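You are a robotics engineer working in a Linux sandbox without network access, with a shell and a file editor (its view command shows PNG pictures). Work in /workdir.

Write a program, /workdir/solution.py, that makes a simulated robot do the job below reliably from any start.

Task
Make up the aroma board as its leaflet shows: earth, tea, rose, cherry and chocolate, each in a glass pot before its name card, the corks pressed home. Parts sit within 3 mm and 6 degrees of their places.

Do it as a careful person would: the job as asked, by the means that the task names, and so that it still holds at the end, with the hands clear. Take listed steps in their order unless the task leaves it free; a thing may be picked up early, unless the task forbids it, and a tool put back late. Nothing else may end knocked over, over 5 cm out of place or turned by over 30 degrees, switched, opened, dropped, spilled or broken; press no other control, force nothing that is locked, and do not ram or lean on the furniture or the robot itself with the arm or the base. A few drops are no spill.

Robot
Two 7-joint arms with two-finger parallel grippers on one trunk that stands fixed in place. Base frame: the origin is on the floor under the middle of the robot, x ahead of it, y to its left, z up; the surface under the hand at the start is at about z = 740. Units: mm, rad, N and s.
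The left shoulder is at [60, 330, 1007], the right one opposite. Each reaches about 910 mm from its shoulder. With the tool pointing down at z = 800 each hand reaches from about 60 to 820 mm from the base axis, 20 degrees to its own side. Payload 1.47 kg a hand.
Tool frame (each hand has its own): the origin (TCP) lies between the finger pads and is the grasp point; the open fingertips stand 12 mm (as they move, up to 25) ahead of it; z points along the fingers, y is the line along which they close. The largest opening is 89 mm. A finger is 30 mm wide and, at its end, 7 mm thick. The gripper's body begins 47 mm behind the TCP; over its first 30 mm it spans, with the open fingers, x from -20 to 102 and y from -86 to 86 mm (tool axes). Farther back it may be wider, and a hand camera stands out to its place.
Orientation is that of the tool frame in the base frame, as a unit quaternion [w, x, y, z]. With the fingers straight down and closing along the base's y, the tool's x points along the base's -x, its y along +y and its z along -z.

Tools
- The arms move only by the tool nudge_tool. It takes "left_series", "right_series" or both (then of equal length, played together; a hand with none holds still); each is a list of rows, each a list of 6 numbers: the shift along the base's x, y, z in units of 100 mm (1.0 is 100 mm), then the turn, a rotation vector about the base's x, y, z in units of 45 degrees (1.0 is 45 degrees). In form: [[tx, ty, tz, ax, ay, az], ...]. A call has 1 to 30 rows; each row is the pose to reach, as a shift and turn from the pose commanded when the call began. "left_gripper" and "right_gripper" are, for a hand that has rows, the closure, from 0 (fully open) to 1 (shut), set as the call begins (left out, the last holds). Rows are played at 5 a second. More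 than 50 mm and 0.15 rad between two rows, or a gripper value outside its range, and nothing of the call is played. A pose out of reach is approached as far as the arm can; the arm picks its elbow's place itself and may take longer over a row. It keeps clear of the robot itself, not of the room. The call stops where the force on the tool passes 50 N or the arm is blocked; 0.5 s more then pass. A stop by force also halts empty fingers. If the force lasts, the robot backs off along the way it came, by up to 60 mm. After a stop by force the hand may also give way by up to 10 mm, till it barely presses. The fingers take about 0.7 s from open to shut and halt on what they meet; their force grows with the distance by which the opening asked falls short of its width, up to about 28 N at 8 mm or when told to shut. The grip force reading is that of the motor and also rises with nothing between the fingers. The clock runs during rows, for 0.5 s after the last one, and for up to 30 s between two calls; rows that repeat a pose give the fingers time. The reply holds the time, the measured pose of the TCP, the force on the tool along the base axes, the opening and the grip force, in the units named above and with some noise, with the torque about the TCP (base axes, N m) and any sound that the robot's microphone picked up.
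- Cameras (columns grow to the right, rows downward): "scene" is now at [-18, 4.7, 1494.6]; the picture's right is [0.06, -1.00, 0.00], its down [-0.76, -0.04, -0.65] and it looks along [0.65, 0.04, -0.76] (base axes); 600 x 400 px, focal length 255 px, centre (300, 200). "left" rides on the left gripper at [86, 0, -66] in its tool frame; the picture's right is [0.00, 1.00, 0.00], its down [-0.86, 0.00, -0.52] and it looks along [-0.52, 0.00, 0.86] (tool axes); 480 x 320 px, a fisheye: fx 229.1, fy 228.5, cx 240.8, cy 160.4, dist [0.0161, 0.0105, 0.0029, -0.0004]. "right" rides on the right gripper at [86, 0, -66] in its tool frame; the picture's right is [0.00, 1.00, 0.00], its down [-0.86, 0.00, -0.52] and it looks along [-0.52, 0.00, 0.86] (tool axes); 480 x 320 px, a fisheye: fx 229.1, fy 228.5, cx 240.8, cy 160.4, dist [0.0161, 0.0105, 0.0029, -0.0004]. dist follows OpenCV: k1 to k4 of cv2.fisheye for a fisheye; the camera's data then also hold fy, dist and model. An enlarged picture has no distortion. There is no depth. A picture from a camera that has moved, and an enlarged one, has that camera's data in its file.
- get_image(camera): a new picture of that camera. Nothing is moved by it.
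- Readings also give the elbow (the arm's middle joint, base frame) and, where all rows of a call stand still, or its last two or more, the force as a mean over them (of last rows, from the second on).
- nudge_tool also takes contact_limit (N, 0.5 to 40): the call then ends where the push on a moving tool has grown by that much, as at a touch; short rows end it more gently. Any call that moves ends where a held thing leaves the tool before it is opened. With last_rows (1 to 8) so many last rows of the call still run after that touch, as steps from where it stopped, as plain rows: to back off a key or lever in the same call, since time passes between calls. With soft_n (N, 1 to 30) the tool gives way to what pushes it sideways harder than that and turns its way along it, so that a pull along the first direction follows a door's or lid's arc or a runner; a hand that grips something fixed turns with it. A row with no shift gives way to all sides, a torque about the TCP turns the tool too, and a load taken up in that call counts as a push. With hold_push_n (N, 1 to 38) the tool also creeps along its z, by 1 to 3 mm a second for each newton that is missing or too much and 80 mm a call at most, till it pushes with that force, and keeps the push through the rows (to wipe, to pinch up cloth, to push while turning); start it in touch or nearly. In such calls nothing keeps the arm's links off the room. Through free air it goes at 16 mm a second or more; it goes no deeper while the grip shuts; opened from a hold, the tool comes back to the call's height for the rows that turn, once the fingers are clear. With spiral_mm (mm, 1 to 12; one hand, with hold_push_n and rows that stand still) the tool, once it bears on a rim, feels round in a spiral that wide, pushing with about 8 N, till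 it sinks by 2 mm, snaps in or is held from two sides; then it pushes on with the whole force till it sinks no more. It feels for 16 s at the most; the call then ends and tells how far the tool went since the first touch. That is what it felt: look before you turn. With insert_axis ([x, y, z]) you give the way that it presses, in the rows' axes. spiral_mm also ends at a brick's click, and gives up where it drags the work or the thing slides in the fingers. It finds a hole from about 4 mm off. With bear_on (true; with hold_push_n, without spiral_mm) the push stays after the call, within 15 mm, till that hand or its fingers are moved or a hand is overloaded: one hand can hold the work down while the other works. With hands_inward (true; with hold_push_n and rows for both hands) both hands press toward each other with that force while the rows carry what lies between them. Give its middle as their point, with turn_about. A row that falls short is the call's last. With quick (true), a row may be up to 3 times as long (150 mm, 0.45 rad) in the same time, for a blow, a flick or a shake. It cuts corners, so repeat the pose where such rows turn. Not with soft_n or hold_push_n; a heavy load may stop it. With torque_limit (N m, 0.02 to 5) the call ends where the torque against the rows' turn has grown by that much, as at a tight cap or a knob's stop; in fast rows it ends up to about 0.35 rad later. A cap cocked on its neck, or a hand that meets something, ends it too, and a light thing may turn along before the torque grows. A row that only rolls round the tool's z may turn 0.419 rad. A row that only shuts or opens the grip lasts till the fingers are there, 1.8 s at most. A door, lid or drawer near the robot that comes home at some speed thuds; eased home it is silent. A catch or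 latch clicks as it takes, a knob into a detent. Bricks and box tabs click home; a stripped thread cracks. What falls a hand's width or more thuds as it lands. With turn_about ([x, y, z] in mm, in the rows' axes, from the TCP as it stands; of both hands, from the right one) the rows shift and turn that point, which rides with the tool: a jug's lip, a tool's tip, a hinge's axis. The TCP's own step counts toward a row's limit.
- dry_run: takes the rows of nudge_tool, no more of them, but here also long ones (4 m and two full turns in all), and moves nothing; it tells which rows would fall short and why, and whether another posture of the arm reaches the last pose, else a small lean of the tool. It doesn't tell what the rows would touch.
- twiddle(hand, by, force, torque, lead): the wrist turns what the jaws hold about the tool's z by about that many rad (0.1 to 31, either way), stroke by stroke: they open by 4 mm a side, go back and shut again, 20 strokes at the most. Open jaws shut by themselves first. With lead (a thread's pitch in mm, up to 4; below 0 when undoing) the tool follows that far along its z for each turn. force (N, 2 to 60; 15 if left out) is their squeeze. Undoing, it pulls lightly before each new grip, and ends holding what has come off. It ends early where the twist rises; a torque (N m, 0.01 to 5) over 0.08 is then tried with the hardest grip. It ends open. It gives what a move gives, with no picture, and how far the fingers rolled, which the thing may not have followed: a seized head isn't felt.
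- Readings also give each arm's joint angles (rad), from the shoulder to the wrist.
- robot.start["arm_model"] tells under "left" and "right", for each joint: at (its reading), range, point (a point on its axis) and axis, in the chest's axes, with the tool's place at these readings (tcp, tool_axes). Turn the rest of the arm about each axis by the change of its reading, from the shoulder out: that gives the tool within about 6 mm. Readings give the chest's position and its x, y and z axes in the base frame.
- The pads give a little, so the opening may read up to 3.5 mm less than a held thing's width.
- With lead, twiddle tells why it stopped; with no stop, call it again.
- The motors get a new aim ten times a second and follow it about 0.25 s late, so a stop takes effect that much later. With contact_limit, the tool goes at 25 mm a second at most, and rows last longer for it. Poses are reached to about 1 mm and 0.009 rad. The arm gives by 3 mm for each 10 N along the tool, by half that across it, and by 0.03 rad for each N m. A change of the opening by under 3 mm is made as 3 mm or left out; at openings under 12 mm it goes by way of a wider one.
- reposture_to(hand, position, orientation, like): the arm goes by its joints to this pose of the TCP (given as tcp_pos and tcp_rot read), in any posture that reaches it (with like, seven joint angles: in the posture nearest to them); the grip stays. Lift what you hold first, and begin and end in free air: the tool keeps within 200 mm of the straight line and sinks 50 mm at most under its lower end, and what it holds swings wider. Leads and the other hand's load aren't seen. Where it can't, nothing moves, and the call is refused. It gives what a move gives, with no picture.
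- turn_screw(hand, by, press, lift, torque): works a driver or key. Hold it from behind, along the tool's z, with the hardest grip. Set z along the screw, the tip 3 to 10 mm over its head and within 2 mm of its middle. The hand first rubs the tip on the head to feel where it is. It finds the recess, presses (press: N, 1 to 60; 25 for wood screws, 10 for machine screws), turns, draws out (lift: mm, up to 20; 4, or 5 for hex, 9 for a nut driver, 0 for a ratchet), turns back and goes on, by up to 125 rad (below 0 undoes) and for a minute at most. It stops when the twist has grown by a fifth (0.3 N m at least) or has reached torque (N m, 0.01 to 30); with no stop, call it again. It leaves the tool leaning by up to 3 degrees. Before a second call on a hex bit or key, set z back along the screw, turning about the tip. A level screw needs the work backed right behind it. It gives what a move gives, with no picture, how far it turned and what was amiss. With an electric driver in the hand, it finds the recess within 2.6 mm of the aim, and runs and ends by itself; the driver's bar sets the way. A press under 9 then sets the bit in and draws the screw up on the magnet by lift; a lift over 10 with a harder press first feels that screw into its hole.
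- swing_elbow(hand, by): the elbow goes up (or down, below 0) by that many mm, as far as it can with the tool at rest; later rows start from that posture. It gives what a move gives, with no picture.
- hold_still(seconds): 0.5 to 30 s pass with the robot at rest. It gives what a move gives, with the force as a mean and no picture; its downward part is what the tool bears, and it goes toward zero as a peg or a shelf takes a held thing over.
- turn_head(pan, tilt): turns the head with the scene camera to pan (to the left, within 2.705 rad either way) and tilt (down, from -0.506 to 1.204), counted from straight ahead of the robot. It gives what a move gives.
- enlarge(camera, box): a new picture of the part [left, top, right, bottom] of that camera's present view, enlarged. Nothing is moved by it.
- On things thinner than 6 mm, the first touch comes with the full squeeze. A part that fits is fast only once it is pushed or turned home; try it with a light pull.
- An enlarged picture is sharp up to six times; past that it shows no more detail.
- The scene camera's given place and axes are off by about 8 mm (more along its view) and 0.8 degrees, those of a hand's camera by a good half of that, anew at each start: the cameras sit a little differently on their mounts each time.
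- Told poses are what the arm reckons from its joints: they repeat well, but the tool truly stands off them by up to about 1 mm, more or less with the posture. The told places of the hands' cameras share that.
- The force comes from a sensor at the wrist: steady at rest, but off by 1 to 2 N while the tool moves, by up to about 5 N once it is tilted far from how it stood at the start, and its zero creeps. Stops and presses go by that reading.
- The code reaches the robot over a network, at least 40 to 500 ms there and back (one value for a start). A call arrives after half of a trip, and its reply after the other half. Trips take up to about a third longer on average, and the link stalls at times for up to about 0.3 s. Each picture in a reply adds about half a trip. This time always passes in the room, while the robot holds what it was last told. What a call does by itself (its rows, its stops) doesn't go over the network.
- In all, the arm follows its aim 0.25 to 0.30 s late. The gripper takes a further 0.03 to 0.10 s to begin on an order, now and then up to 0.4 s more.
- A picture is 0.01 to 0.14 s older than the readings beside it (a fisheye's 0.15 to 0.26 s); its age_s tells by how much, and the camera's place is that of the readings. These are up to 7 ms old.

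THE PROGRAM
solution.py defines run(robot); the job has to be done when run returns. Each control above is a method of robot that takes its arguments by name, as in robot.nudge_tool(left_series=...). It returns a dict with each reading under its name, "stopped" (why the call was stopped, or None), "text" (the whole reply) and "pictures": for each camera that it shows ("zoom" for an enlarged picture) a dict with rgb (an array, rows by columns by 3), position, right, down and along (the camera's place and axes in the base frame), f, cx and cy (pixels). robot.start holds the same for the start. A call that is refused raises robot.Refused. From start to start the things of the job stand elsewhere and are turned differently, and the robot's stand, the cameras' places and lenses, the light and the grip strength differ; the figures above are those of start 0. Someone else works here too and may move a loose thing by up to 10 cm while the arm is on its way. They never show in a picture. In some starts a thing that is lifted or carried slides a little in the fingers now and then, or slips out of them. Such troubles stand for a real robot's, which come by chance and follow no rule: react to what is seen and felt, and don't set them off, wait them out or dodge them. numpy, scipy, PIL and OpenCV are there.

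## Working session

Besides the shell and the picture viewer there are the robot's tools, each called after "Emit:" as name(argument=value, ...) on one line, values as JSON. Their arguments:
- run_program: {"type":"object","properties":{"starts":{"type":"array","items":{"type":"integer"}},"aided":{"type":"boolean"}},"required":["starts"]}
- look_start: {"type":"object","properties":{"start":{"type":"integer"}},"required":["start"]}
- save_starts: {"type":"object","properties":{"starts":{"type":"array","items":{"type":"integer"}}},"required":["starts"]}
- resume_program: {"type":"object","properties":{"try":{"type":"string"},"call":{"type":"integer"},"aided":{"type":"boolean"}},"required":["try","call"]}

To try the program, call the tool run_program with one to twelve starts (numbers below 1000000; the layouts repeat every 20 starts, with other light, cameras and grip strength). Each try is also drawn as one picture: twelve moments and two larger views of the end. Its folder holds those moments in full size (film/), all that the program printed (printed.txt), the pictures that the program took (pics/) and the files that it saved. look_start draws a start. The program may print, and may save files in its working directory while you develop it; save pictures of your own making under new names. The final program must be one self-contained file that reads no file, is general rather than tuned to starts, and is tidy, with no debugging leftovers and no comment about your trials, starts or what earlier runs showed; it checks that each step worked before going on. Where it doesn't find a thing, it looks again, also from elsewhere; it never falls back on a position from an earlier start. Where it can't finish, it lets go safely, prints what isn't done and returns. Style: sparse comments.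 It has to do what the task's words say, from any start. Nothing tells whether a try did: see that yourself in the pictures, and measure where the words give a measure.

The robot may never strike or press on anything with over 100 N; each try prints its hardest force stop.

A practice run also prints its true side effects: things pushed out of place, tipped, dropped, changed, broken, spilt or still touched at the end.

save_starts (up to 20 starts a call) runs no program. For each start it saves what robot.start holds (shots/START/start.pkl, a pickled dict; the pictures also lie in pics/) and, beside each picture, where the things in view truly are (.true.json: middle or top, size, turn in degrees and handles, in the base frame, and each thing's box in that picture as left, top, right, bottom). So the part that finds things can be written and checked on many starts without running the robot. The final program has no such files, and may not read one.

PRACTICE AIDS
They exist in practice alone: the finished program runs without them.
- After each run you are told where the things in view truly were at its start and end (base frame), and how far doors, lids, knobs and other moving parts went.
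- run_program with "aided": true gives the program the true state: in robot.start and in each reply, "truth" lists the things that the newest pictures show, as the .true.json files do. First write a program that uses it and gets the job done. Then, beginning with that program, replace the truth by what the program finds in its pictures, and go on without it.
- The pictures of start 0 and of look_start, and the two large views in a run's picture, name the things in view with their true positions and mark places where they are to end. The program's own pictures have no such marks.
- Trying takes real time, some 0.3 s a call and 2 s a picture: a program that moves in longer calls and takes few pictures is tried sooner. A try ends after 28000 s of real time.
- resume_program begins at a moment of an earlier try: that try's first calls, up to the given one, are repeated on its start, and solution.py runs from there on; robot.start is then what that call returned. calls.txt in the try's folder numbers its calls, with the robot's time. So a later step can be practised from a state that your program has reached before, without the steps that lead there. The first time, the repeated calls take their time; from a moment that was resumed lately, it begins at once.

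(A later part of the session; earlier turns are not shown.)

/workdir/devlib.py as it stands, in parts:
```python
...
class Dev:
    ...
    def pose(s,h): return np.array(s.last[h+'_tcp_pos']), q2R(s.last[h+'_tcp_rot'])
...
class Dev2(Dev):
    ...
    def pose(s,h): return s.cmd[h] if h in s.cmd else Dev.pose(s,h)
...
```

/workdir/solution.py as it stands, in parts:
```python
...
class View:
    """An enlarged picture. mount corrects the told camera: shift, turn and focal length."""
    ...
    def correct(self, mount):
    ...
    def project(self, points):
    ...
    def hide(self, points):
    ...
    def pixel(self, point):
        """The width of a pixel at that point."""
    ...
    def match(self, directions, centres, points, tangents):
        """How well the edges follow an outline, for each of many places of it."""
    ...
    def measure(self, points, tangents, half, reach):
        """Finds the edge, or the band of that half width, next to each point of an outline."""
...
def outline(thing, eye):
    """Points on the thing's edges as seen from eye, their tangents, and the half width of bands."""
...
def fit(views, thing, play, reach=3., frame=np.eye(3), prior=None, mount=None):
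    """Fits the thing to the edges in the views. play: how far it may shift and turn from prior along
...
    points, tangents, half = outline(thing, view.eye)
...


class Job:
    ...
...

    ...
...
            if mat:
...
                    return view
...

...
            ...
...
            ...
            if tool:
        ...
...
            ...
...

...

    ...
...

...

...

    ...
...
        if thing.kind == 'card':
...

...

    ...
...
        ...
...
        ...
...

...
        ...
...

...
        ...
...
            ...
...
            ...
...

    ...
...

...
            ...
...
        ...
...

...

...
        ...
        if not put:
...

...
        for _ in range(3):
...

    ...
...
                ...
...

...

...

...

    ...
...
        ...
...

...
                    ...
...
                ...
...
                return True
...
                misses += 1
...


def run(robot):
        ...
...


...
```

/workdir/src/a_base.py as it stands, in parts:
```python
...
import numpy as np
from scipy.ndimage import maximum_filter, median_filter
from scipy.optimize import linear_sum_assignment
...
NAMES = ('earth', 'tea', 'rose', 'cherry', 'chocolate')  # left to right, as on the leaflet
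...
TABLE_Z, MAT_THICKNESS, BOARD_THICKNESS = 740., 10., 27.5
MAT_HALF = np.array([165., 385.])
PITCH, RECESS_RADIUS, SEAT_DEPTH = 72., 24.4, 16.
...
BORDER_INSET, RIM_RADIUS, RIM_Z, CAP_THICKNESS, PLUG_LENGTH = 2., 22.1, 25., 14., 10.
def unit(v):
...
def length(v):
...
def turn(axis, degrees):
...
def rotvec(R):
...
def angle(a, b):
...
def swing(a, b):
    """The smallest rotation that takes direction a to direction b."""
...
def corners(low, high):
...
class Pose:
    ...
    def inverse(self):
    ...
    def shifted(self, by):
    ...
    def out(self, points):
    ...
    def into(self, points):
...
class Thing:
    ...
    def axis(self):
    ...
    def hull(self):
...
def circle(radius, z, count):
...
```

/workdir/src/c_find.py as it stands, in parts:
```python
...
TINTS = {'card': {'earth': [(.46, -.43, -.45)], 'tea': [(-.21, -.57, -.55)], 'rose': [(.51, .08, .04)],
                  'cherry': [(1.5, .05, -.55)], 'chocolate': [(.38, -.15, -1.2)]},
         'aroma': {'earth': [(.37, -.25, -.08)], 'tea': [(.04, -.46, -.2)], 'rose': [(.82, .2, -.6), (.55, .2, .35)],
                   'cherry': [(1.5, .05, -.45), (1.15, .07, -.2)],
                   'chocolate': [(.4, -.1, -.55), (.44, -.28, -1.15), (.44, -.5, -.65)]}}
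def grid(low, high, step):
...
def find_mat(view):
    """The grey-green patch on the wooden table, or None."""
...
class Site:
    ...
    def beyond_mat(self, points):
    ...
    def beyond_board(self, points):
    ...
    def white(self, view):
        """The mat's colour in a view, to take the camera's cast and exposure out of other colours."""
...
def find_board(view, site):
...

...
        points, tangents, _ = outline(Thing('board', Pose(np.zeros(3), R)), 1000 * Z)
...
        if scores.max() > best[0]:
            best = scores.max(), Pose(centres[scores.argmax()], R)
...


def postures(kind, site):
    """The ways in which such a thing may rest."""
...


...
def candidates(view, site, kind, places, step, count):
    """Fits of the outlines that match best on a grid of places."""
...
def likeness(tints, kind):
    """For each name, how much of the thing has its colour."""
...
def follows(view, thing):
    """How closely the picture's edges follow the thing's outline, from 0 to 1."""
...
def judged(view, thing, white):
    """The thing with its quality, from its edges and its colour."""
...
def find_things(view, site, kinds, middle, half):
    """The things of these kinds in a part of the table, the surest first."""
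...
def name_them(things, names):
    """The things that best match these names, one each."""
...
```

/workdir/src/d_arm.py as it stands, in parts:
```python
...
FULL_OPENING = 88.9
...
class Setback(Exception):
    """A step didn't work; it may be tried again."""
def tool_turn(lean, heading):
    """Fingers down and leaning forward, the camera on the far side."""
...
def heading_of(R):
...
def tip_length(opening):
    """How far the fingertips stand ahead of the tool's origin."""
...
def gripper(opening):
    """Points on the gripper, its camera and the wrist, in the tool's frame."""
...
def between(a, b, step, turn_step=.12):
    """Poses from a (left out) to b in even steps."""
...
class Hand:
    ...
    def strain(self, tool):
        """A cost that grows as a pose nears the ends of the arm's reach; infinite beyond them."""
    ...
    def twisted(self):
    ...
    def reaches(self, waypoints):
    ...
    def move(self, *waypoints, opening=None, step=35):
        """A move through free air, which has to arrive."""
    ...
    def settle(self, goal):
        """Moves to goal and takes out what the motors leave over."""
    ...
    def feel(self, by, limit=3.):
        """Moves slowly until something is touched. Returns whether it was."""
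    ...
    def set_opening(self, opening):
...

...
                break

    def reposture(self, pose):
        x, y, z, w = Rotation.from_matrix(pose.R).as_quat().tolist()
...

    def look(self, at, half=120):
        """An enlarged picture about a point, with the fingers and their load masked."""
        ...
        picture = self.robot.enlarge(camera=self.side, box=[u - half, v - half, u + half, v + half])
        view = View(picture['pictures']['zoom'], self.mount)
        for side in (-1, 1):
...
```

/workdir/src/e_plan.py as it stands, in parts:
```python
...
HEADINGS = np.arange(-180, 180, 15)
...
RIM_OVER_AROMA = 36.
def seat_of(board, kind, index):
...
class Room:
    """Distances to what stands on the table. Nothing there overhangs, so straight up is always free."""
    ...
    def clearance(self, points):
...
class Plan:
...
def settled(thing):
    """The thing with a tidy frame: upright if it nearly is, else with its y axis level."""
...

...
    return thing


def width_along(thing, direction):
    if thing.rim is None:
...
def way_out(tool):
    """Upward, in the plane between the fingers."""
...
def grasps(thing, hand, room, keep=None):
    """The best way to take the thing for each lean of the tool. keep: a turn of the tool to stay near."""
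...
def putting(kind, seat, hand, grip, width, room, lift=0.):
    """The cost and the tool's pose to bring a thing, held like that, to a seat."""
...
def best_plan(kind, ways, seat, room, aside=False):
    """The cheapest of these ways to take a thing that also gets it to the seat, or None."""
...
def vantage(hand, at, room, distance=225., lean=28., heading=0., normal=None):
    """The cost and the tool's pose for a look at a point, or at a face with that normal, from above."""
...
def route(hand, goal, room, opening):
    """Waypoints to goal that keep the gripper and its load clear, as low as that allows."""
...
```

```bash
cd /workdir && cat > src/f_job.py <<'E'


# ---------------------------------------------------------------- the job

STEPS = ('card', 'pot', 'aroma', 'cork')
ENTRY_DEPTH = {'card': SEAT_DEPTH, 'pot': SEAT_DEPTH, 'cork': PLUG_LENGTH}
NUDGES = np.array([(0, 0), (0, 1), (0, -1), (1, 0), (-1, 0), (1, 1), (-1, -1), (1, -1), (-1, 1)], float)


def rim_of(view, thing):
    """The silhouette of a lumpy thing, as points about its middle."""
    points, tangents, half = outline(thing, view.eye)
    normals, offsets, weight, _ = view.measure(points, tangents, half, 4)
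    offsets = median_filter(offsets * (weight > .3), 5, mode='wrap')
    return points + normals * offsets[:, None] - thing.p


class Job:
    def __init__(self, robot):
        self.robot = robot
        self.hands = [Hand(robot, 'left'), Hand(robot, 'right')]
        self.head_mount = np.zeros(7)
        self.site = None
        self.loose = []
        self.done = set()

    # ------------------------------------------------------------ what is where

    def seat(self, kind, index):
        return seat_of(self.site.board, kind, index)

    def seated(self):
        return [Thing(kind, self.seat(kind, i)) for kind, i in self.done if kind != 'aroma']

    def room(self, without=None, open_pot=None):
        seated = [t for t in self.seated() if open_pot is None or length(t.p - self.seat('pot', open_pot).p) > 1]
        return Room(self.site, [t for t in self.loose if t is not without] + seated)

    def wanted(self, kind):
        return [name for i, name in enumerate(NAMES) if (kind, i) not in self.done]

    def head_view(self, points=None):
        """The scene camera's picture, enlarged on these points if any are given."""
        whole = View(self.robot.get_image(camera='scene')['pictures']['scene'], self.head_mount) \
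            if points is None else self.whole
        if points is None:
            self.whole = whole
            return whole
        pixels, size = whole.project(points), np.array(whole.blind.shape[::-1])
        half = size / 2 * min((np.ptp(pixels, axis=0) / size).max(), 1)
        middle = np.clip((pixels.min(0) + pixels.max(0)) / 2, half, size - half)
        box = np.r_[middle - half, middle + half].round().astype(int).tolist()
        return View(self.robot.enlarge(camera='scene', box=box)['pictures']['zoom'], self.head_mount)

    def board_view(self):
        return self.head_view(self.site.mat.pose.out(corners([*-MAT_HALF - 20, 0], [*MAT_HALF + 20, 0])))

    def find_site(self):
        for pan in (None, 0., .5, -.5):
            if pan is not None:
                self.robot.turn_head(pan=pan, tilt=.87)
            mat = find_mat(self.head_view())
            if mat:
                self.site = Site(mat)
                view = self.board_view()
                self.site.board = find_board(view, self.site)
                if self.site.board:
                    return view
        raise Setback('the board is nowhere to be seen')

    def calibrate(self, hand):
        """Finds the board and the hand camera's true mounting together, from several sides."""
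        board, room, views = self.site.board, self.room(), []
        near = np.clip(board.pose.into(hand.shoulder)[1], -2 * PITCH, 2 * PITCH)
        far = near - hand.sign * 2 * PITCH
        for y, lean, heading, distance in ((near, 25, 0, 270), (near, 25, 45, 200), (near, 5, -60, 230),
                                           (far, 35, -30, 200), (far, 55, -15, 270), (near, 35, -75, 200)):
            at = board.pose.out(np.array([20, y, 0]))
            _, tool = vantage(hand, at, room, distance, lean, heading * hand.sign)
            if tool:
                self.travel(hand, tool, room, FULL_OPENING)
                views.append(hand.look(at))
        if len(views) < 3:
            raise Setback(f"the {hand.side} hand can't see the board")
        board = board_near(views[0], board, 25)
        for reach in (12, 5, 2):
            board = fit(views, board, [20, 20, 6, .01, .01, 3], reach, mount=hand.mount)
        if board.support < .45:
            hand.mount[:] = 0
            raise Setback("the board doesn't fit the hand camera's pictures")
        self.site.board = board

    def align_head(self, view):
        """Corrects the scene camera so that it sees the board where the hands found it."""
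        board, mat = self.site.board, self.site.mat
        seen = board_near(view, board, 25, [20, 20, 20, .01, .01, 3])
        self.head_mount[:3] += view.pose.R.T @ (board.p - seen.p)
        view.correct(self.head_mount)
        fit([view], board, [.01] * 6, 6, mount=self.head_mount)
        self.whole.correct(self.head_mount)
        mat = find_mat(view) or mat
        mat.pose.p[2] = board.p[2] - BOARD_THICKNESS
        self.site.mat = fit([view], mat, [20, 20, .01, .01, .01, 2], 8)

    def prepare(self):
        for hand in self.hands:
            self.park(hand)
        view = self.find_site()
        self.loose = self.things_in(view, self.site.mat.p, MAT_HALF + 20)
        for hand in self.hands:
            self.calibrate(hand)
            self.park(hand)
        self.align_head(view)

    def things_in(self, view, middle, half, kinds=STEPS):
        for thing in self.seated() + [t for t in self.loose if t.kind not in kinds]:
            view.hide(thing.hull())
        return find_things(view, self.site, [kind for kind in kinds if self.wanted(kind)], middle, half)

    def keep_best(self, found):
        """Takes stock: no more things of a kind than are still to be placed."""
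        self.loose, kept = [], []
        for thing in sorted(found, key=lambda t: -t.quality):
            if all(length(thing.p - other.p) > .7 * (thing.half[1] + other.half[1]) for other in kept):
                kept.append(thing)
        for kind in STEPS:
            things, names = [t for t in kept if t.kind == kind], self.wanted(kind)
            self.loose += name_them(things, names) if kind in TINTS else things[:len(names)]

    def survey(self):
        """Looks over the table from the head."""
        for hand in self.hands:
            self.park(hand)
        found, half = [], np.array([260, 230])
        for y in (-360, 0, 360):
            middle = self.site.mat.pose.out(np.array([-50, y, 10]))
            view = self.head_view(middle + corners([*-half, 0], [*half, 0]))
            if y == 0:
                board = board_near(view, self.site.board, 110)
                if board.support > .3 and length(board.p - self.site.board.p) > 5:
                    self.site.board = board
            found += self.things_in(view, middle, half - [20, 10])
        self.keep_best(found)

    def sweep(self, kind):
        """Looks over the table with the hand cameras."""
        found = [t for t in self.loose if t.quality > .65]
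        for hand in self.hands:
            for x, y in ((-200, 70), (0, 70), (130, 280), (-30, 330), (-200, 330), (-340, 200)):
                at = self.site.mat.pose.out(np.array([x, y * hand.sign, 10]))
                room = self.room()
                _, tool = vantage(hand, at, room, 300, 45 if kind == 'card' else 25)
                if tool:
                    self.travel(hand, tool, room, FULL_OPENING)
                    found += self.things_in(hand.look(at, 150), at, 200, {kind, 'pot', 'cork', 'aroma'})
        self.keep_best(found)

    # ------------------------------------------------------------ moving

    def park(self, hand):
        if length(hand.aim.p - hand.home.p) < 5:
            return
        if self.site:
            high = hand.aim.shifted(max(self.site.board.p[2] + 190 - hand.aim.p[2], 0) * Z)
            hand.play(between(hand.aim, high, 40))
        if not hand.reposture(hand.home):
            hand.move(hand.home)

    def travel(self, hand, goal, room, opening=None):
        for other in self.hands:
            if other is not hand:
                self.park(other)
        grip = hand.opening if opening is None else opening
        path = route(hand, goal, room, grip)
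        if (hand.twisted() and not hand.load) or not hand.reaches(path):
            top = self.site.board.p[2] + 200
            hand.play(between(hand.aim, hand.aim.shifted(max(top - hand.aim.p[2], 0) * Z), 35))
            if not hand.reposture(goal.shifted(max(top - goal.p[2], 0) * Z)):
                self.park(hand)
            path = route(hand, goal, room, grip)
        hand.move(*path, opening=opening)

    # ------------------------------------------------------------ choosing

    def plan(self, thing, index, hands, keep=None):
        room = self.room(thing, index if thing.kind == 'cork' else None)
        ways = [way for hand in hands for way in grasps(thing, hand, self.room(thing), keep)]
        return best_plan(thing.kind, ways, self.seat(thing.kind, index), room) or self.plan_aside(thing, ways, room)

    def plan_aside(self, thing, ways, room):
        """A plan that stands the thing upright on a free spot which both hands reach."""
        if thing.kind == 'card':
            return None
        spots = grid([400, -200], [580, 200], 20).reshape(-1, 3)
        spots = spots[(abs(self.site.beyond_mat(spots)) > 32) & (self.site.beyond_board(spots) > 40)]
        spots[:, 2] = self.site.ground(spots)
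        space = np.array([room.clearance(spot + circle(r, 24, 16)[0]) for spot in spots for r in (20, 50)])
        spots = spots[space.reshape(-1, 2).min(1) > 8]
        aim = (thing.p + self.site.board.p - 150 * X) / 2
        plans = [best_plan(thing.kind, ways, Pose(spot + thing.half[2] * Z, np.eye(3)), room, aside=True)
                 for spot in sorted(spots, key=lambda s: length(s - aim))[:24:3]]
        plan = min(filter(None, plans), key=lambda p: p.cost, default=None)
        return plan and replace(plan, cost=plan.cost + 20)

    def choose(self, kind, index):
        """The thing for this seat and its plan. Of like things, the other seats get their share."""
        things = [t for t in self.loose if t.kind == kind and (kind not in TINTS or t.name == NAMES[index])]
        seats = [index] + [i for i in range(5) if i != index and (kind, i) not in self.done and kind not in TINTS]
        plans = [[self.plan(settled_in_place(t), i, self.hands) for t in things] for i in seats]
        costs = np.array([[p.cost + 10 * max(.75 - t.quality, 0) if p else 200 for p, t in zip(row, things)]
                          for row in plans])
        costs[0] = 1.5 * costs[0] - 250
        for i, j in zip(*linear_sum_assignment(costs)):
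            if i == 0 and plans[0][j]:
                return things[j], plans[0][j]
        return None, None

    # ------------------------------------------------------------ picking up

    def spot(self, hand, guess, heading):
        """Looks at a thing from above and finds it, also if it has been moved."""
        card, lying = guess.kind == 'card', guess.axis[2] < .5
        normal = guess.pose.R[:, 0] if card else guess.axis if lying else None
        room = self.room()
        _, tool = vantage(hand, guess.p, room, 225, 50 if card and not lying else 30, heading, normal)
        if not tool:
            raise Setback(f'no good view of the {guess.kind}')
        self.travel(hand, tool, room, FULL_OPENING)
        view = hand.look(guess.p, 130)
        kinds = {'pot', 'cork', 'aroma', guess.kind}
        found = [t for t in self.things_in(view, guess.p, 140, kinds) if t.quality > .58]
        others = [t for t in self.loose if t is not guess]
        like = [t for t in found if t.kind == guess.kind]
        if guess.kind in TINTS:
            like = [t for t in like if t.likeness[NAMES.index(guess.name)] > max(.12, .6 * t.likeness.max())]
        else:
            like = [t for t in like if all(length(t.p - o.p) > 20 for o in others)]
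        thing = min(like, key=lambda t: length(t.p - guess.p), default=None)
        for new in found:
            old = min(others, key=lambda o: length(o.p - new.p), default=None)
            if new is not thing and new.kind != 'card':
                if old and old.kind == new.kind and length(old.p - new.p) < 18:
                    old.pose = new.pose
                elif new.quality > .7:
                    others.append(new)
        self.loose = others
        if not thing:
            raise Setback(f"the {guess.kind} isn't where it was")
        thing = settled_in_place(replace(thing, name=guess.name))
        if thing.kind == 'aroma':
            thing.rim = rim_of(view, thing)
        self.loose.append(thing)
        return thing, view

    def confirm(self, hand, thing, first):
        """Pins the thing down with a second look from just above it."""
        view = hand.look(thing.p, 110)
        places = grid(thing.p[:2] - 15, thing.p[:2] + 16, 3)
        starts = [thing] + ([] if thing.axis[2] < .5 else candidates(view, self.site, thing.kind, places, 3, 2))
        lean = {'aroma': .01, 'card': 2}.get(thing.kind, 15)
        fits = [fit([first, view], start, [8, 8, 6, lean, lean, 10], reach) for start in starts for reach in (3, 7)]
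        best = max(fits, key=lambda t: t.support + follows(view, t))
        if best.support < .4 or follows(view, best) < .4:
            raise Setback(f'the {thing.kind} has moved')
        thing.pose, thing.scale = settled(best).pose, best.scale

    def fetch(self, guess, plan, index):
        hand = plan.hand
        thing, first = self.spot(hand, guess, heading_of(plan.pick.R))
        plan = self.plan(thing, index, [hand])
        if not plan:
            raise Setback(f"the {hand.side} hand can't take the {thing.kind} there")
        self.travel(hand, plan.pick.shifted(58 * way_out(plan.pick)), self.room(), plan.opening + 12)
        self.confirm(hand, thing, first)
        plan = self.plan(thing, index, [hand], plan.pick.R)
        if not plan:
            raise Setback(f"the {hand.side} hand can't take the {thing.kind} there")
        up = way_out(plan.pick)
        above = plan.pick.shifted(38 * up)
        if length(rotvec(above.R @ hand.aim.R.T)) > .15:
            self.travel(hand, plan.pick.shifted(58 * up), self.room(), plan.opening)
        hand.move(above, opening=plan.opening, step=12)
        if hand.feel(-38 * up, 4):
            if (hand.pose.p - plan.pick.p) @ up > 3:
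                raise Setback(f'the fingers met something beside the {thing.kind}')
            hand.move(hand.aim.shifted(up))
        hand.grip(plan.width)
        if abs(hand.opening - plan.width) > (7 if thing.kind == 'aroma' else 3):
            hand.set_opening(plan.opening)
            raise Setback(f'the {thing.kind} is not between the fingers')
        self.loose.remove(thing)
        hand.load = replace(thing, pose=plan.grip.shifted(hand.pose.R.T @ (plan.pick.p - hand.pose.p) * [1, 0, 1]))
        hand.move(hand.aim.shifted(20 * up), step=10)
        return plan

    # ------------------------------------------------------------ putting in

    def check_load(self, hand, view):
        """Measures how the thing sits in the fingers, as it may have slid."""
        if hand.opening < 12 or hand.squeeze < 5:
            raise Setback(f'the {hand.load.kind} has slipped out')
        view.blind[:] = 0
        view.known_directions = {}
        expected, R = hand.held(), hand.pose.R
        lumpy = expected.kind == 'aroma'
        play = [4, 1.5, 1.5, .01, .01, .01] if lumpy else [4, 1.5, 3, .3, 4, 1.5]
        directions = view.directions(1 / view.pixel(expected.p))
        shifts = grid([-14, -14], [15, 15], 1.5).reshape(-1, 3)[:, [0, 2, 1]] @ R.T
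        best = (0, expected)
        for pitch in (0,) if lumpy else range(-24, 25, 3):
            turned = replace(expected, pose=Pose(expected.p, turn(R[:, 1], pitch) @ expected.pose.R))
            points, tangents, _ = outline(turned, view.eye)
            scores = view.match(directions, expected.p + shifts, points - expected.p, tangents)
            scores -= length(shifts) * (.02 if lumpy else .004) + abs(pitch) * .002
            if scores.max() > best[0]:
                best = scores.max(), replace(turned, pose=turned.pose.shifted(shifts[scores.argmax()]))
        fits = [fit([view], start, play, 2, R) for start in (expected, best[1])]
        seen = fits[1] if fits[1].support > fits[0].support + .08 else fits[0]
        if seen.support > .35:
            hand.load = replace(seen, pose=hand.pose.inverse() @ seen.pose)

    def find_seat(self, view, kind, index):
        """Where the thing has to go, as this picture shows it."""
        for thing in self.seated():
            if thing.kind != 'pot':
                view.hide(thing.hull())
        if kind in ('aroma', 'cork'):
            pot = Thing('pot', self.seat('pot', index))
            pot = fit([view], pot, [4, 4, 1, .5, .5, .01], 4)
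            if pot.support < .5:
                raise Setback(f'the pot for {NAMES[index]} is not in its place')
            seat = self.seat(kind, index)
            return seat.shifted((pot.pose.out(RIM_Z * Z) - seat.p) * [1, 1, 0])
        board = fit([view], self.site.board, [4, 4, 1, .01, .01, .5], 4)
        if board.support < .45:
            raise Setback('the board is not where it was')
        self.site.board = board
        return self.seat(kind, index)

    def tool_for(self, hand, seat):
        """The tool's pose that has the thing in the hand upright at the seat."""
        held = hand.held()
        R = {'card': seat.R @ held.pose.R.T, 'aroma': np.eye(3)}.get(held.kind, swing(held.axis, Z)) @ hand.pose.R
        return Pose(seat.p - R @ hand.load.p, R)

    def deliver(self, hand, index):
        kind = hand.load.kind
        room = self.room(open_pot=index if kind == 'cork' else None)
        lift = RIM_OVER_AROMA + 14 if kind == 'aroma' else ENTRY_DEPTH[kind] + 12
        _, put = putting(kind, self.seat(kind, index), hand, hand.load.pose, hand.opening, room,
                         lift * (kind == 'aroma'))
        if not put:
            raise Setback(f"the {kind} can't be put in as it is held")
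        before = put.shifted(lift * Z - 48 * unit(np.cross(Z, put.R[:, 1])) * (1 if kind != 'card' else .7))
        self.travel(hand, before, self.room())
        view = hand.look(hand.pose.out(np.array([25, 0, 35])), 135)
        seat = self.find_seat(view, kind, index)
        self.check_load(hand, view)
        if kind == 'aroma':
            self.drop_in(hand, seat)
        else:
            self.insert(hand, seat)
        hand.load = None
        hand.set_opening(hand.opening + 8)
        hand.move(hand.aim.shifted(40 * Z), step=14)

    def hover(self, hand, seat):
        """Brings the thing over a seat, checking that it hasn't slid on the way."""
        for _ in range(3):
            goal = self.tool_for(hand, seat)
            hand.move(goal.shifted(max(hand.aim.p[2] - goal.p[2], 0) * Z), goal, step=20)
            before = hand.load.pose
            self.check_load(hand, hand.look(hand.held().p, 100))
            if length(hand.load.p - before.p) < 1.5:
                break

    def drop_in(self, hand, seat):
        points, tool = gripper(hand.opening), self.tool_for(hand, seat)
        lift = seat.p[2] + RIM_OVER_AROMA + 2.5 - tool.out(points)[:, 2].min()
        self.hover(hand, seat.shifted((lift + 6) * Z))
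        tool = self.tool_for(hand, seat)
        lift = seat.p[2] + RIM_OVER_AROMA + 2.5 - tool.out(points)[:, 2].min()
        hand.settle(tool.shifted(lift * Z))

    def insert(self, hand, seat):
        kind = hand.load.kind
        depth = ENTRY_DEPTH[kind]
        for stride in (.9, 1.8):
            self.hover(hand, seat.shifted((depth + 6) * Z))
            home = self.tool_for(hand, seat)
            for nudge in NUDGES[int(stride > 1):]:
                hand.settle(home.shifted(np.r_[stride * nudge, depth + 3]))
                hand.feel(-(depth + 7) * Z)
                if hand.pose.p[2] - home.p[2] < depth - 4:
                    if hand.pose.p[2] - home.p[2] > 3:
                        hand.feel((home.p[2] - 4 - hand.aim.p[2]) * Z, 8)
                    return
                hand.move(hand.aim.shifted(4 * Z))
        raise Setback(f"the {kind} doesn't go in")

    def set_aside(self, hand, put):
        """Stands the held thing down at the tool's pose put."""
        self.travel(hand, put.shifted(15 * Z), self.room())
        self.check_load(hand, hand.look(hand.held().p, 100))
        spot = put @ hand.load.pose
        ground = self.site.ground(spot.p) + hand.load.half[2]
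        hand.move(self.tool_for(hand, Pose(np.r_[spot.p[:2], ground + 8], np.eye(3))), step=15)
        hand.feel(-16 * Z)
        self.loose.append(hand.held())
        hand.load = None
        hand.set_opening(hand.opening + 12)
        hand.move(hand.aim.shifted(50 * Z), step=14)

    def press(self, hand, cork):
        """Presses a cork with the fingertips until it snaps, keeping the push upright."""
        room, points, options = self.room(open_pot=None), gripper(14), []
        for lean in (0, 10, 20, 30):
            for heading in HEADINGS:
                R = tool_turn(lean, heading)
                tip = np.array([-15 * (lean > 0), 0, tip_length(14)])
                tool = Pose(cork.pose.out(cork.half[2] * Z) - R @ tip, R)
                options.append((hand.strain(tool) + lean / 8 + length(rotvec(R @ hand.aim.R.T)), tool))
        tool = next((t for cost, t in sorted(options, key=lambda o: o[0])
                     if cost < np.inf and room.clearance(t.out(points) + 5 * Z) > 3), None)
        if not tool:
            return False
        hand.move(tool.shifted(18 * Z), opening=14)
        hand.settle(tool.shifted(6 * Z))
        rest = hand.force
        touched, snapped = hand.feel(-12 * Z), False
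        for _ in range(24 * touched):
            push = hand.force - rest
            snapped = snapped or 'snap' in hand.heard
            if snapped or push[2] > 42:
                break
            step = np.r_[np.clip(.6 * push[:2], -3, 3), -2.5]
            hand.play([hand.aim.shifted(step)] * 3)
        hand.move(Pose(hand.pose.p + 2 * Z, hand.aim.R), tool.shifted(45 * Z), step=10)
        return snapped

    def inspect(self, hand, kind, index):
        """Looks whether the thing is in its place. If it is near it but not right, it counts as loose again."""
        seat = Thing(kind, self.seat(kind, index), NAMES[index])
        room = Room(self.site, self.loose + self.seated() + [seat])
        if kind == 'aroma':
            _, tool = vantage(hand, seat.p, room, 200, 25, heading_of(hand.aim.R))
            self.travel(hand, tool, room, 60)
        view = hand.look(seat.p, 100)
        lean = .01 if kind == 'aroma' else 6
        seen = max((fit([view], seat, [6, 6, 1.5 if kind == 'aroma' else 4, lean, lean, 3], reach) for reach in (3, 8)),
                   key=lambda t: t.support)
        off = seen.p - seat.p
        if kind == 'aroma':
            seen = judged(view, seen, self.site.white(view))
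            return seen if seen.support > .35 and length(off) < 11 else None
        return seen if seen.support > .4 and length(off) < 4 and angle(seen.axis, Z) < 6 else None

    # ------------------------------------------------------------ the whole

    def recover(self):
        for hand in self.hands:
            hand.aim = hand.aim if length(hand.aim.p - hand.pose.p) < 3 else hand.pose
            if hand.load and (hand.opening < 12 or hand.squeeze < 5):
                hand.load = None
            hand.play(between(hand.aim, hand.aim.shifted(max(self.site.board.p[2] + 110 - hand.aim.p[2], 0) * Z), 15))

    def put_down(self, hand):
        thing = hand.held()
        way = Plan(0, hand, hand.aim, hand.load.pose, hand.opening, hand.opening)
        plan = self.plan_aside(thing, [way], self.room())
        if not plan:
            raise Setback(f'there is no place to put the {thing.kind} down')
        self.set_aside(hand, plan.put)

    def place(self, kind, index):
        misses = 0
        for _ in range(8):
            try:
                hand = next((h for h in self.hands if h.load), None)
                if not hand:
                    thing, plan = self.choose(kind, index)
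                    for search in (self.survey, lambda: self.sweep(kind)):
                        if not plan:
                            search()
                            thing, plan = self.choose(kind, index)
                    if not plan:
                        raise Setback(f'no {kind} within reach')
                    plan = self.fetch(thing, plan, index)
                    hand = plan.hand
                    if plan.aside:
                        self.set_aside(hand, plan.put)
                        continue
                elif misses > 1:
                    misses = 0
                    self.put_down(hand)
                    continue
                self.deliver(hand, index)
                seen = self.inspect(hand, kind, index)
                if not seen:
                    raise Setback(f'the {kind} is not seated')
                self.done.add((kind, index))
                if kind == 'cork' and not any(self.press(hand, seen) for _ in range(2)):
                    print(f"The cork for {NAMES[index]} didn't snap home.")
                return True
            except Setback as setback:
                print(f'{NAMES[index]} {kind}: {setback}')
                misses += 1
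                self.recover()
        return False


def run(robot):
    job = Job(robot)
    job.prepare()
    for kind in STEPS:
        job.survey()
        if not all([job.place(kind, index) for index in range(5)]):
            break
    for hand in job.hands:
        job.park(hand)
    missing = [f'{NAMES[i]} {kind}' for kind in STEPS for i in range(5) if (kind, i) not in job.done]
    print('Not done: ' + ', '.join(missing) if missing else 'The aroma board is made up.')
E
python - <<'E'
s=open('/workdir/src/a_base.py').read()
s=s.replace("import maximum_filter","import maximum_filter, median_filter")
open('/workdir/src/a_base.py','w').write(s)
s=open('/workdir/src/e_plan.py').read()
s=s.replace('''def width_along''','''def settled_in_place(thing):
    thing.pose = settled(thing).pose
    return thing


def width_along''')
open('/workdir/src/e_plan.py','w').write(s)
s=open('/workdir/src/c_find.py').read()
s=s.replace('''def postures(''','''def board_near(view, board, within, play=(8, 8, 2, .01, .01, 3)):
    """The board in a view, sought about where it was."""
    centres = board.p + grid([-within] * 2, [within + 1] * 2, 4).reshape(-1, 3)
    directions, best = view.directions(2 / view.pixel(board.p)), (-1, None)
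    for yaw in np.arange(-1, 1.1, 10 / within) * within / 8:
        R = turn(Z, yaw) @ board.pose.R
        points, tangents, _ = outline(Thing('board', Pose(np.zeros(3), R)), 1000 * Z)
        scores = view.match(directions, centres, points[::2], tangents[::2])
        if scores.max() > best[0]:
            best = scores.max(), Pose(centres[scores.argmax()], R)
    return fit([view], replace(board, pose=best[1]), play, 6)


def postures(''')
open('/workdir/src/c_find.py','w').write(s)
s=open('/workdir/src/d_arm.py').read()
s=s.replace('''    def reposture(''','''    def grip(self, width):
        """Closes in small steps, just until the fingers hold."""
        for opening in np.arange(width - 3, width - 14, -3.2):
            self.set_opening(opening)
            if self.opening > opening + 1.2 and self.squeeze > 8:
                break

    def reposture(''')
open('/workdir/src/d_arm.py','w').write(s)
E
cat > devwrap.py <<'E'


# ======================= development wrapper (not part of the final program) =======================
import pickle as _pk, traceback as _tb, sys as _sys, time as _time
_LOG = open('log.txt', 'w')
_PICS = []
def _log(*a):
    print(*a, file=_LOG); _LOG.flush()
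def _f(v, n=1): return np.round(np.asarray(v, float), n).tolist()
def _desc(t):
    return None if t is None else f"{t.kind}{':' + t.name if t.name else ''}@{_f(t.p)} rot{_f(np.degrees(rotvec(t.pose.R)))} s{t.support:.2f} q{t.quality:.2f}" + (f' k{t.scale:.2f}' if t.kind == 'aroma' else '')
class _Spy:
    def __init__(s, r): s._r = r; s.start = r.start; s.Refused = r.Refused; s.n = 0; s.t = 0; s.truth = None
    def __getattr__(s, name):
        def call(**k):
            who = '<'.join(f.name for f in _tb.extract_stack()[-2:-7:-1] if f.name not in ('play', '_w', '<genexpr>', '<listcomp>'))
            s.n += 1
            try: r = getattr(s._r, name)(**k)
            except s.Refused as e:
                _log(f'#{s.n} {name} REFUSED {e} {who}'); raise
            s.t = r.get('time_s', s.t)
            if r.get('truth'): s.truth = r['truth']
            if name in ('enlarge', 'get_image'):
                p = r['pictures']['zoom' if name == 'enlarge' else k['camera']]
                _PICS.append(dict(n=s.n, who=who, cam=k['camera'], pic={a: b for a, b in p.items() if a != 'rgb'}, truth=r.get('truth'),
                                  state=_state()))
                _log(f'#{s.n} pic {k} {who}')
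            elif name == 'dry_run':
                if 'every row is in reach' not in r: _log(f'#{s.n} dry', r['text'][:200], who)
            elif name in ('nudge_tool', 'reposture_to'):
                h = k.get('hand') or ('left' if 'left_series' in k else 'right')
                hand = [x for x in _JOB[0].hands if x.side == h][0]
                goal = np.array(k['position']) if 'position' in k else hand.aim.p + 100 * np.array(k[h + '_series'][-1][:3])
                _log(f"#{s.n} t{s.t} {h[0]} {name[:5]} {who} {r[h + '_tcp_pos']} e{_f(r[h + '_tcp_pos'] - goal)} F{r[h + '_wrist_force']} w{r[h + '_gripper_width']}/{r[h + '_grasp_force']} q{_f(r[h + '_joint angles'])}",
                     (r['stopped'] or '')[:130], r.get('heard', ''))
            return r
        return call
_JOB = []
def _pack(t): return t and dict(kind=t.kind, p=t.p.copy(), R=t.pose.R.copy(), name=t.name, scale=t.scale, quality=t.quality)
def _state():
    j = _JOB[0]
    return dict(hands={h.side: dict(p=h.pose.p, R=h.pose.R, mount=h.mount.copy(), opening=h.opening, load=_pack(h.load)) for h in j.hands},
                head=j.head_mount.copy(), loose=[_pack(t) for t in j.loose], done=set(j.done),
                mat=j.site and _pack(j.site.mat), board=j.site and _pack(j.site.board))
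def _true(job, t):
    key = {'pot': 'glass pot', 'cork': 'cork', 'card': 'name card'}.get(t.kind, '')
    c = [x for x in job.robot.truth or [] if isinstance(x, dict) and key in x['name'] and (key or not any(k in x['name'] for k in ('pot', 'cork', 'card')))]
    x = min(c, key=lambda x: length(t.p - x['centre']), default=None)
    return '' if not x or length(t.p - x['centre']) > 40 else f"TRUE d{_f(t.p - x['centre'])} tilt{x['tilt']} yaw{x['yaw']}"
def _wrap(cls, name, after):
    f = getattr(cls, name)
    def _w(*a, **k):
        r = f(*a, **k)
        try: _log('  *', name, after(r, *a))
        except Exception as e: _log('  *', name, 'LOGERR', repr(e))
        return r
    setattr(cls, name, _w)
_init = Job.__init__
def _i(s, r): _JOB.append(s); _init(s, r)
Job.__init__ = _i
_wrap(Job, 'calibrate', lambda r, j, h: f'{_f(h.mount[:3])} {_f(np.degrees(h.mount[3:6]), 2)} {_desc(j.site.board)}')
_wrap(Job, 'keep_best', lambda r, j, f: ''.join('\n      ' + _desc(t) for t in j.loose))
_wrap(Job, 'choose', lambda r, j, k, i: f'==== {k} {i} ' + (f'{_desc(r[0])} {r[1].hand.side} cost{r[1].cost:.1f} aside={r[1].aside}' if r[0] else 'none'))
_wrap(Job, 'spot', lambda r, j, *a: _desc(r[0]) + ' ' + _true(j, r[0]))
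_wrap(Job, 'confirm', lambda r, j, h, t, v: _desc(t) + ' ' + _true(j, t))
_wrap(Job, 'fetch', lambda r, j, *a: f'cost{r.cost:.1f} width{r.width:.1f} head{heading_of(r.pick.R):.0f} load {_desc(r.hand.load)}')
_wrap(Job, 'check_load', lambda r, j, h, v: _desc(h.load) + ' ' + _true(j, h.held()))
_wrap(Job, 'find_seat', lambda r, j, v, k, i: f'{_f(r.p)} {_desc(j.site.board)}')
_wrap(Job, 'inspect', lambda r, j, h, k, i: r and f'{_desc(r)} off{_f(r.p - j.seat(k, i).p)} ' + _true(j, r))
_wrap(Job, 'press', lambda r, *a: r)
_print = print
def print(*a, **k):
    _print(*a, **k)
    if 'file' not in k: _log('!!', *a)
_run = run
def run(robot):
    spy = _Spy(robot)
    try: _run(spy)
    except Exception:
        _log(_tb.format_exc()); _print(_tb.format_exc()[-500:])
    finally:
        _pk.dump(_PICS, open('pics.pkl', 'wb')); _print('calls', spy.n, 't', spy.t, 'cpu', round(_time.process_time()))
E
cat > build.py <<'E'
import glob,sys
s=''.join(open(f).read() for f in sorted(glob.glob('/workdir/src/*.py')))
if 'final' not in sys.argv:
    s+=open('/workdir/devwrap.py').read()
    for a in sys.argv[1:]: s+=open(a).read()
open('/workdir/solution.py','w').write(s); compile(s,'solution.py','exec'); print(len(s.splitlines()),'lines')
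E
python build.py; python -m pyflakes solution.py 2>/dev/null | head
```

```text
1536 lines
```

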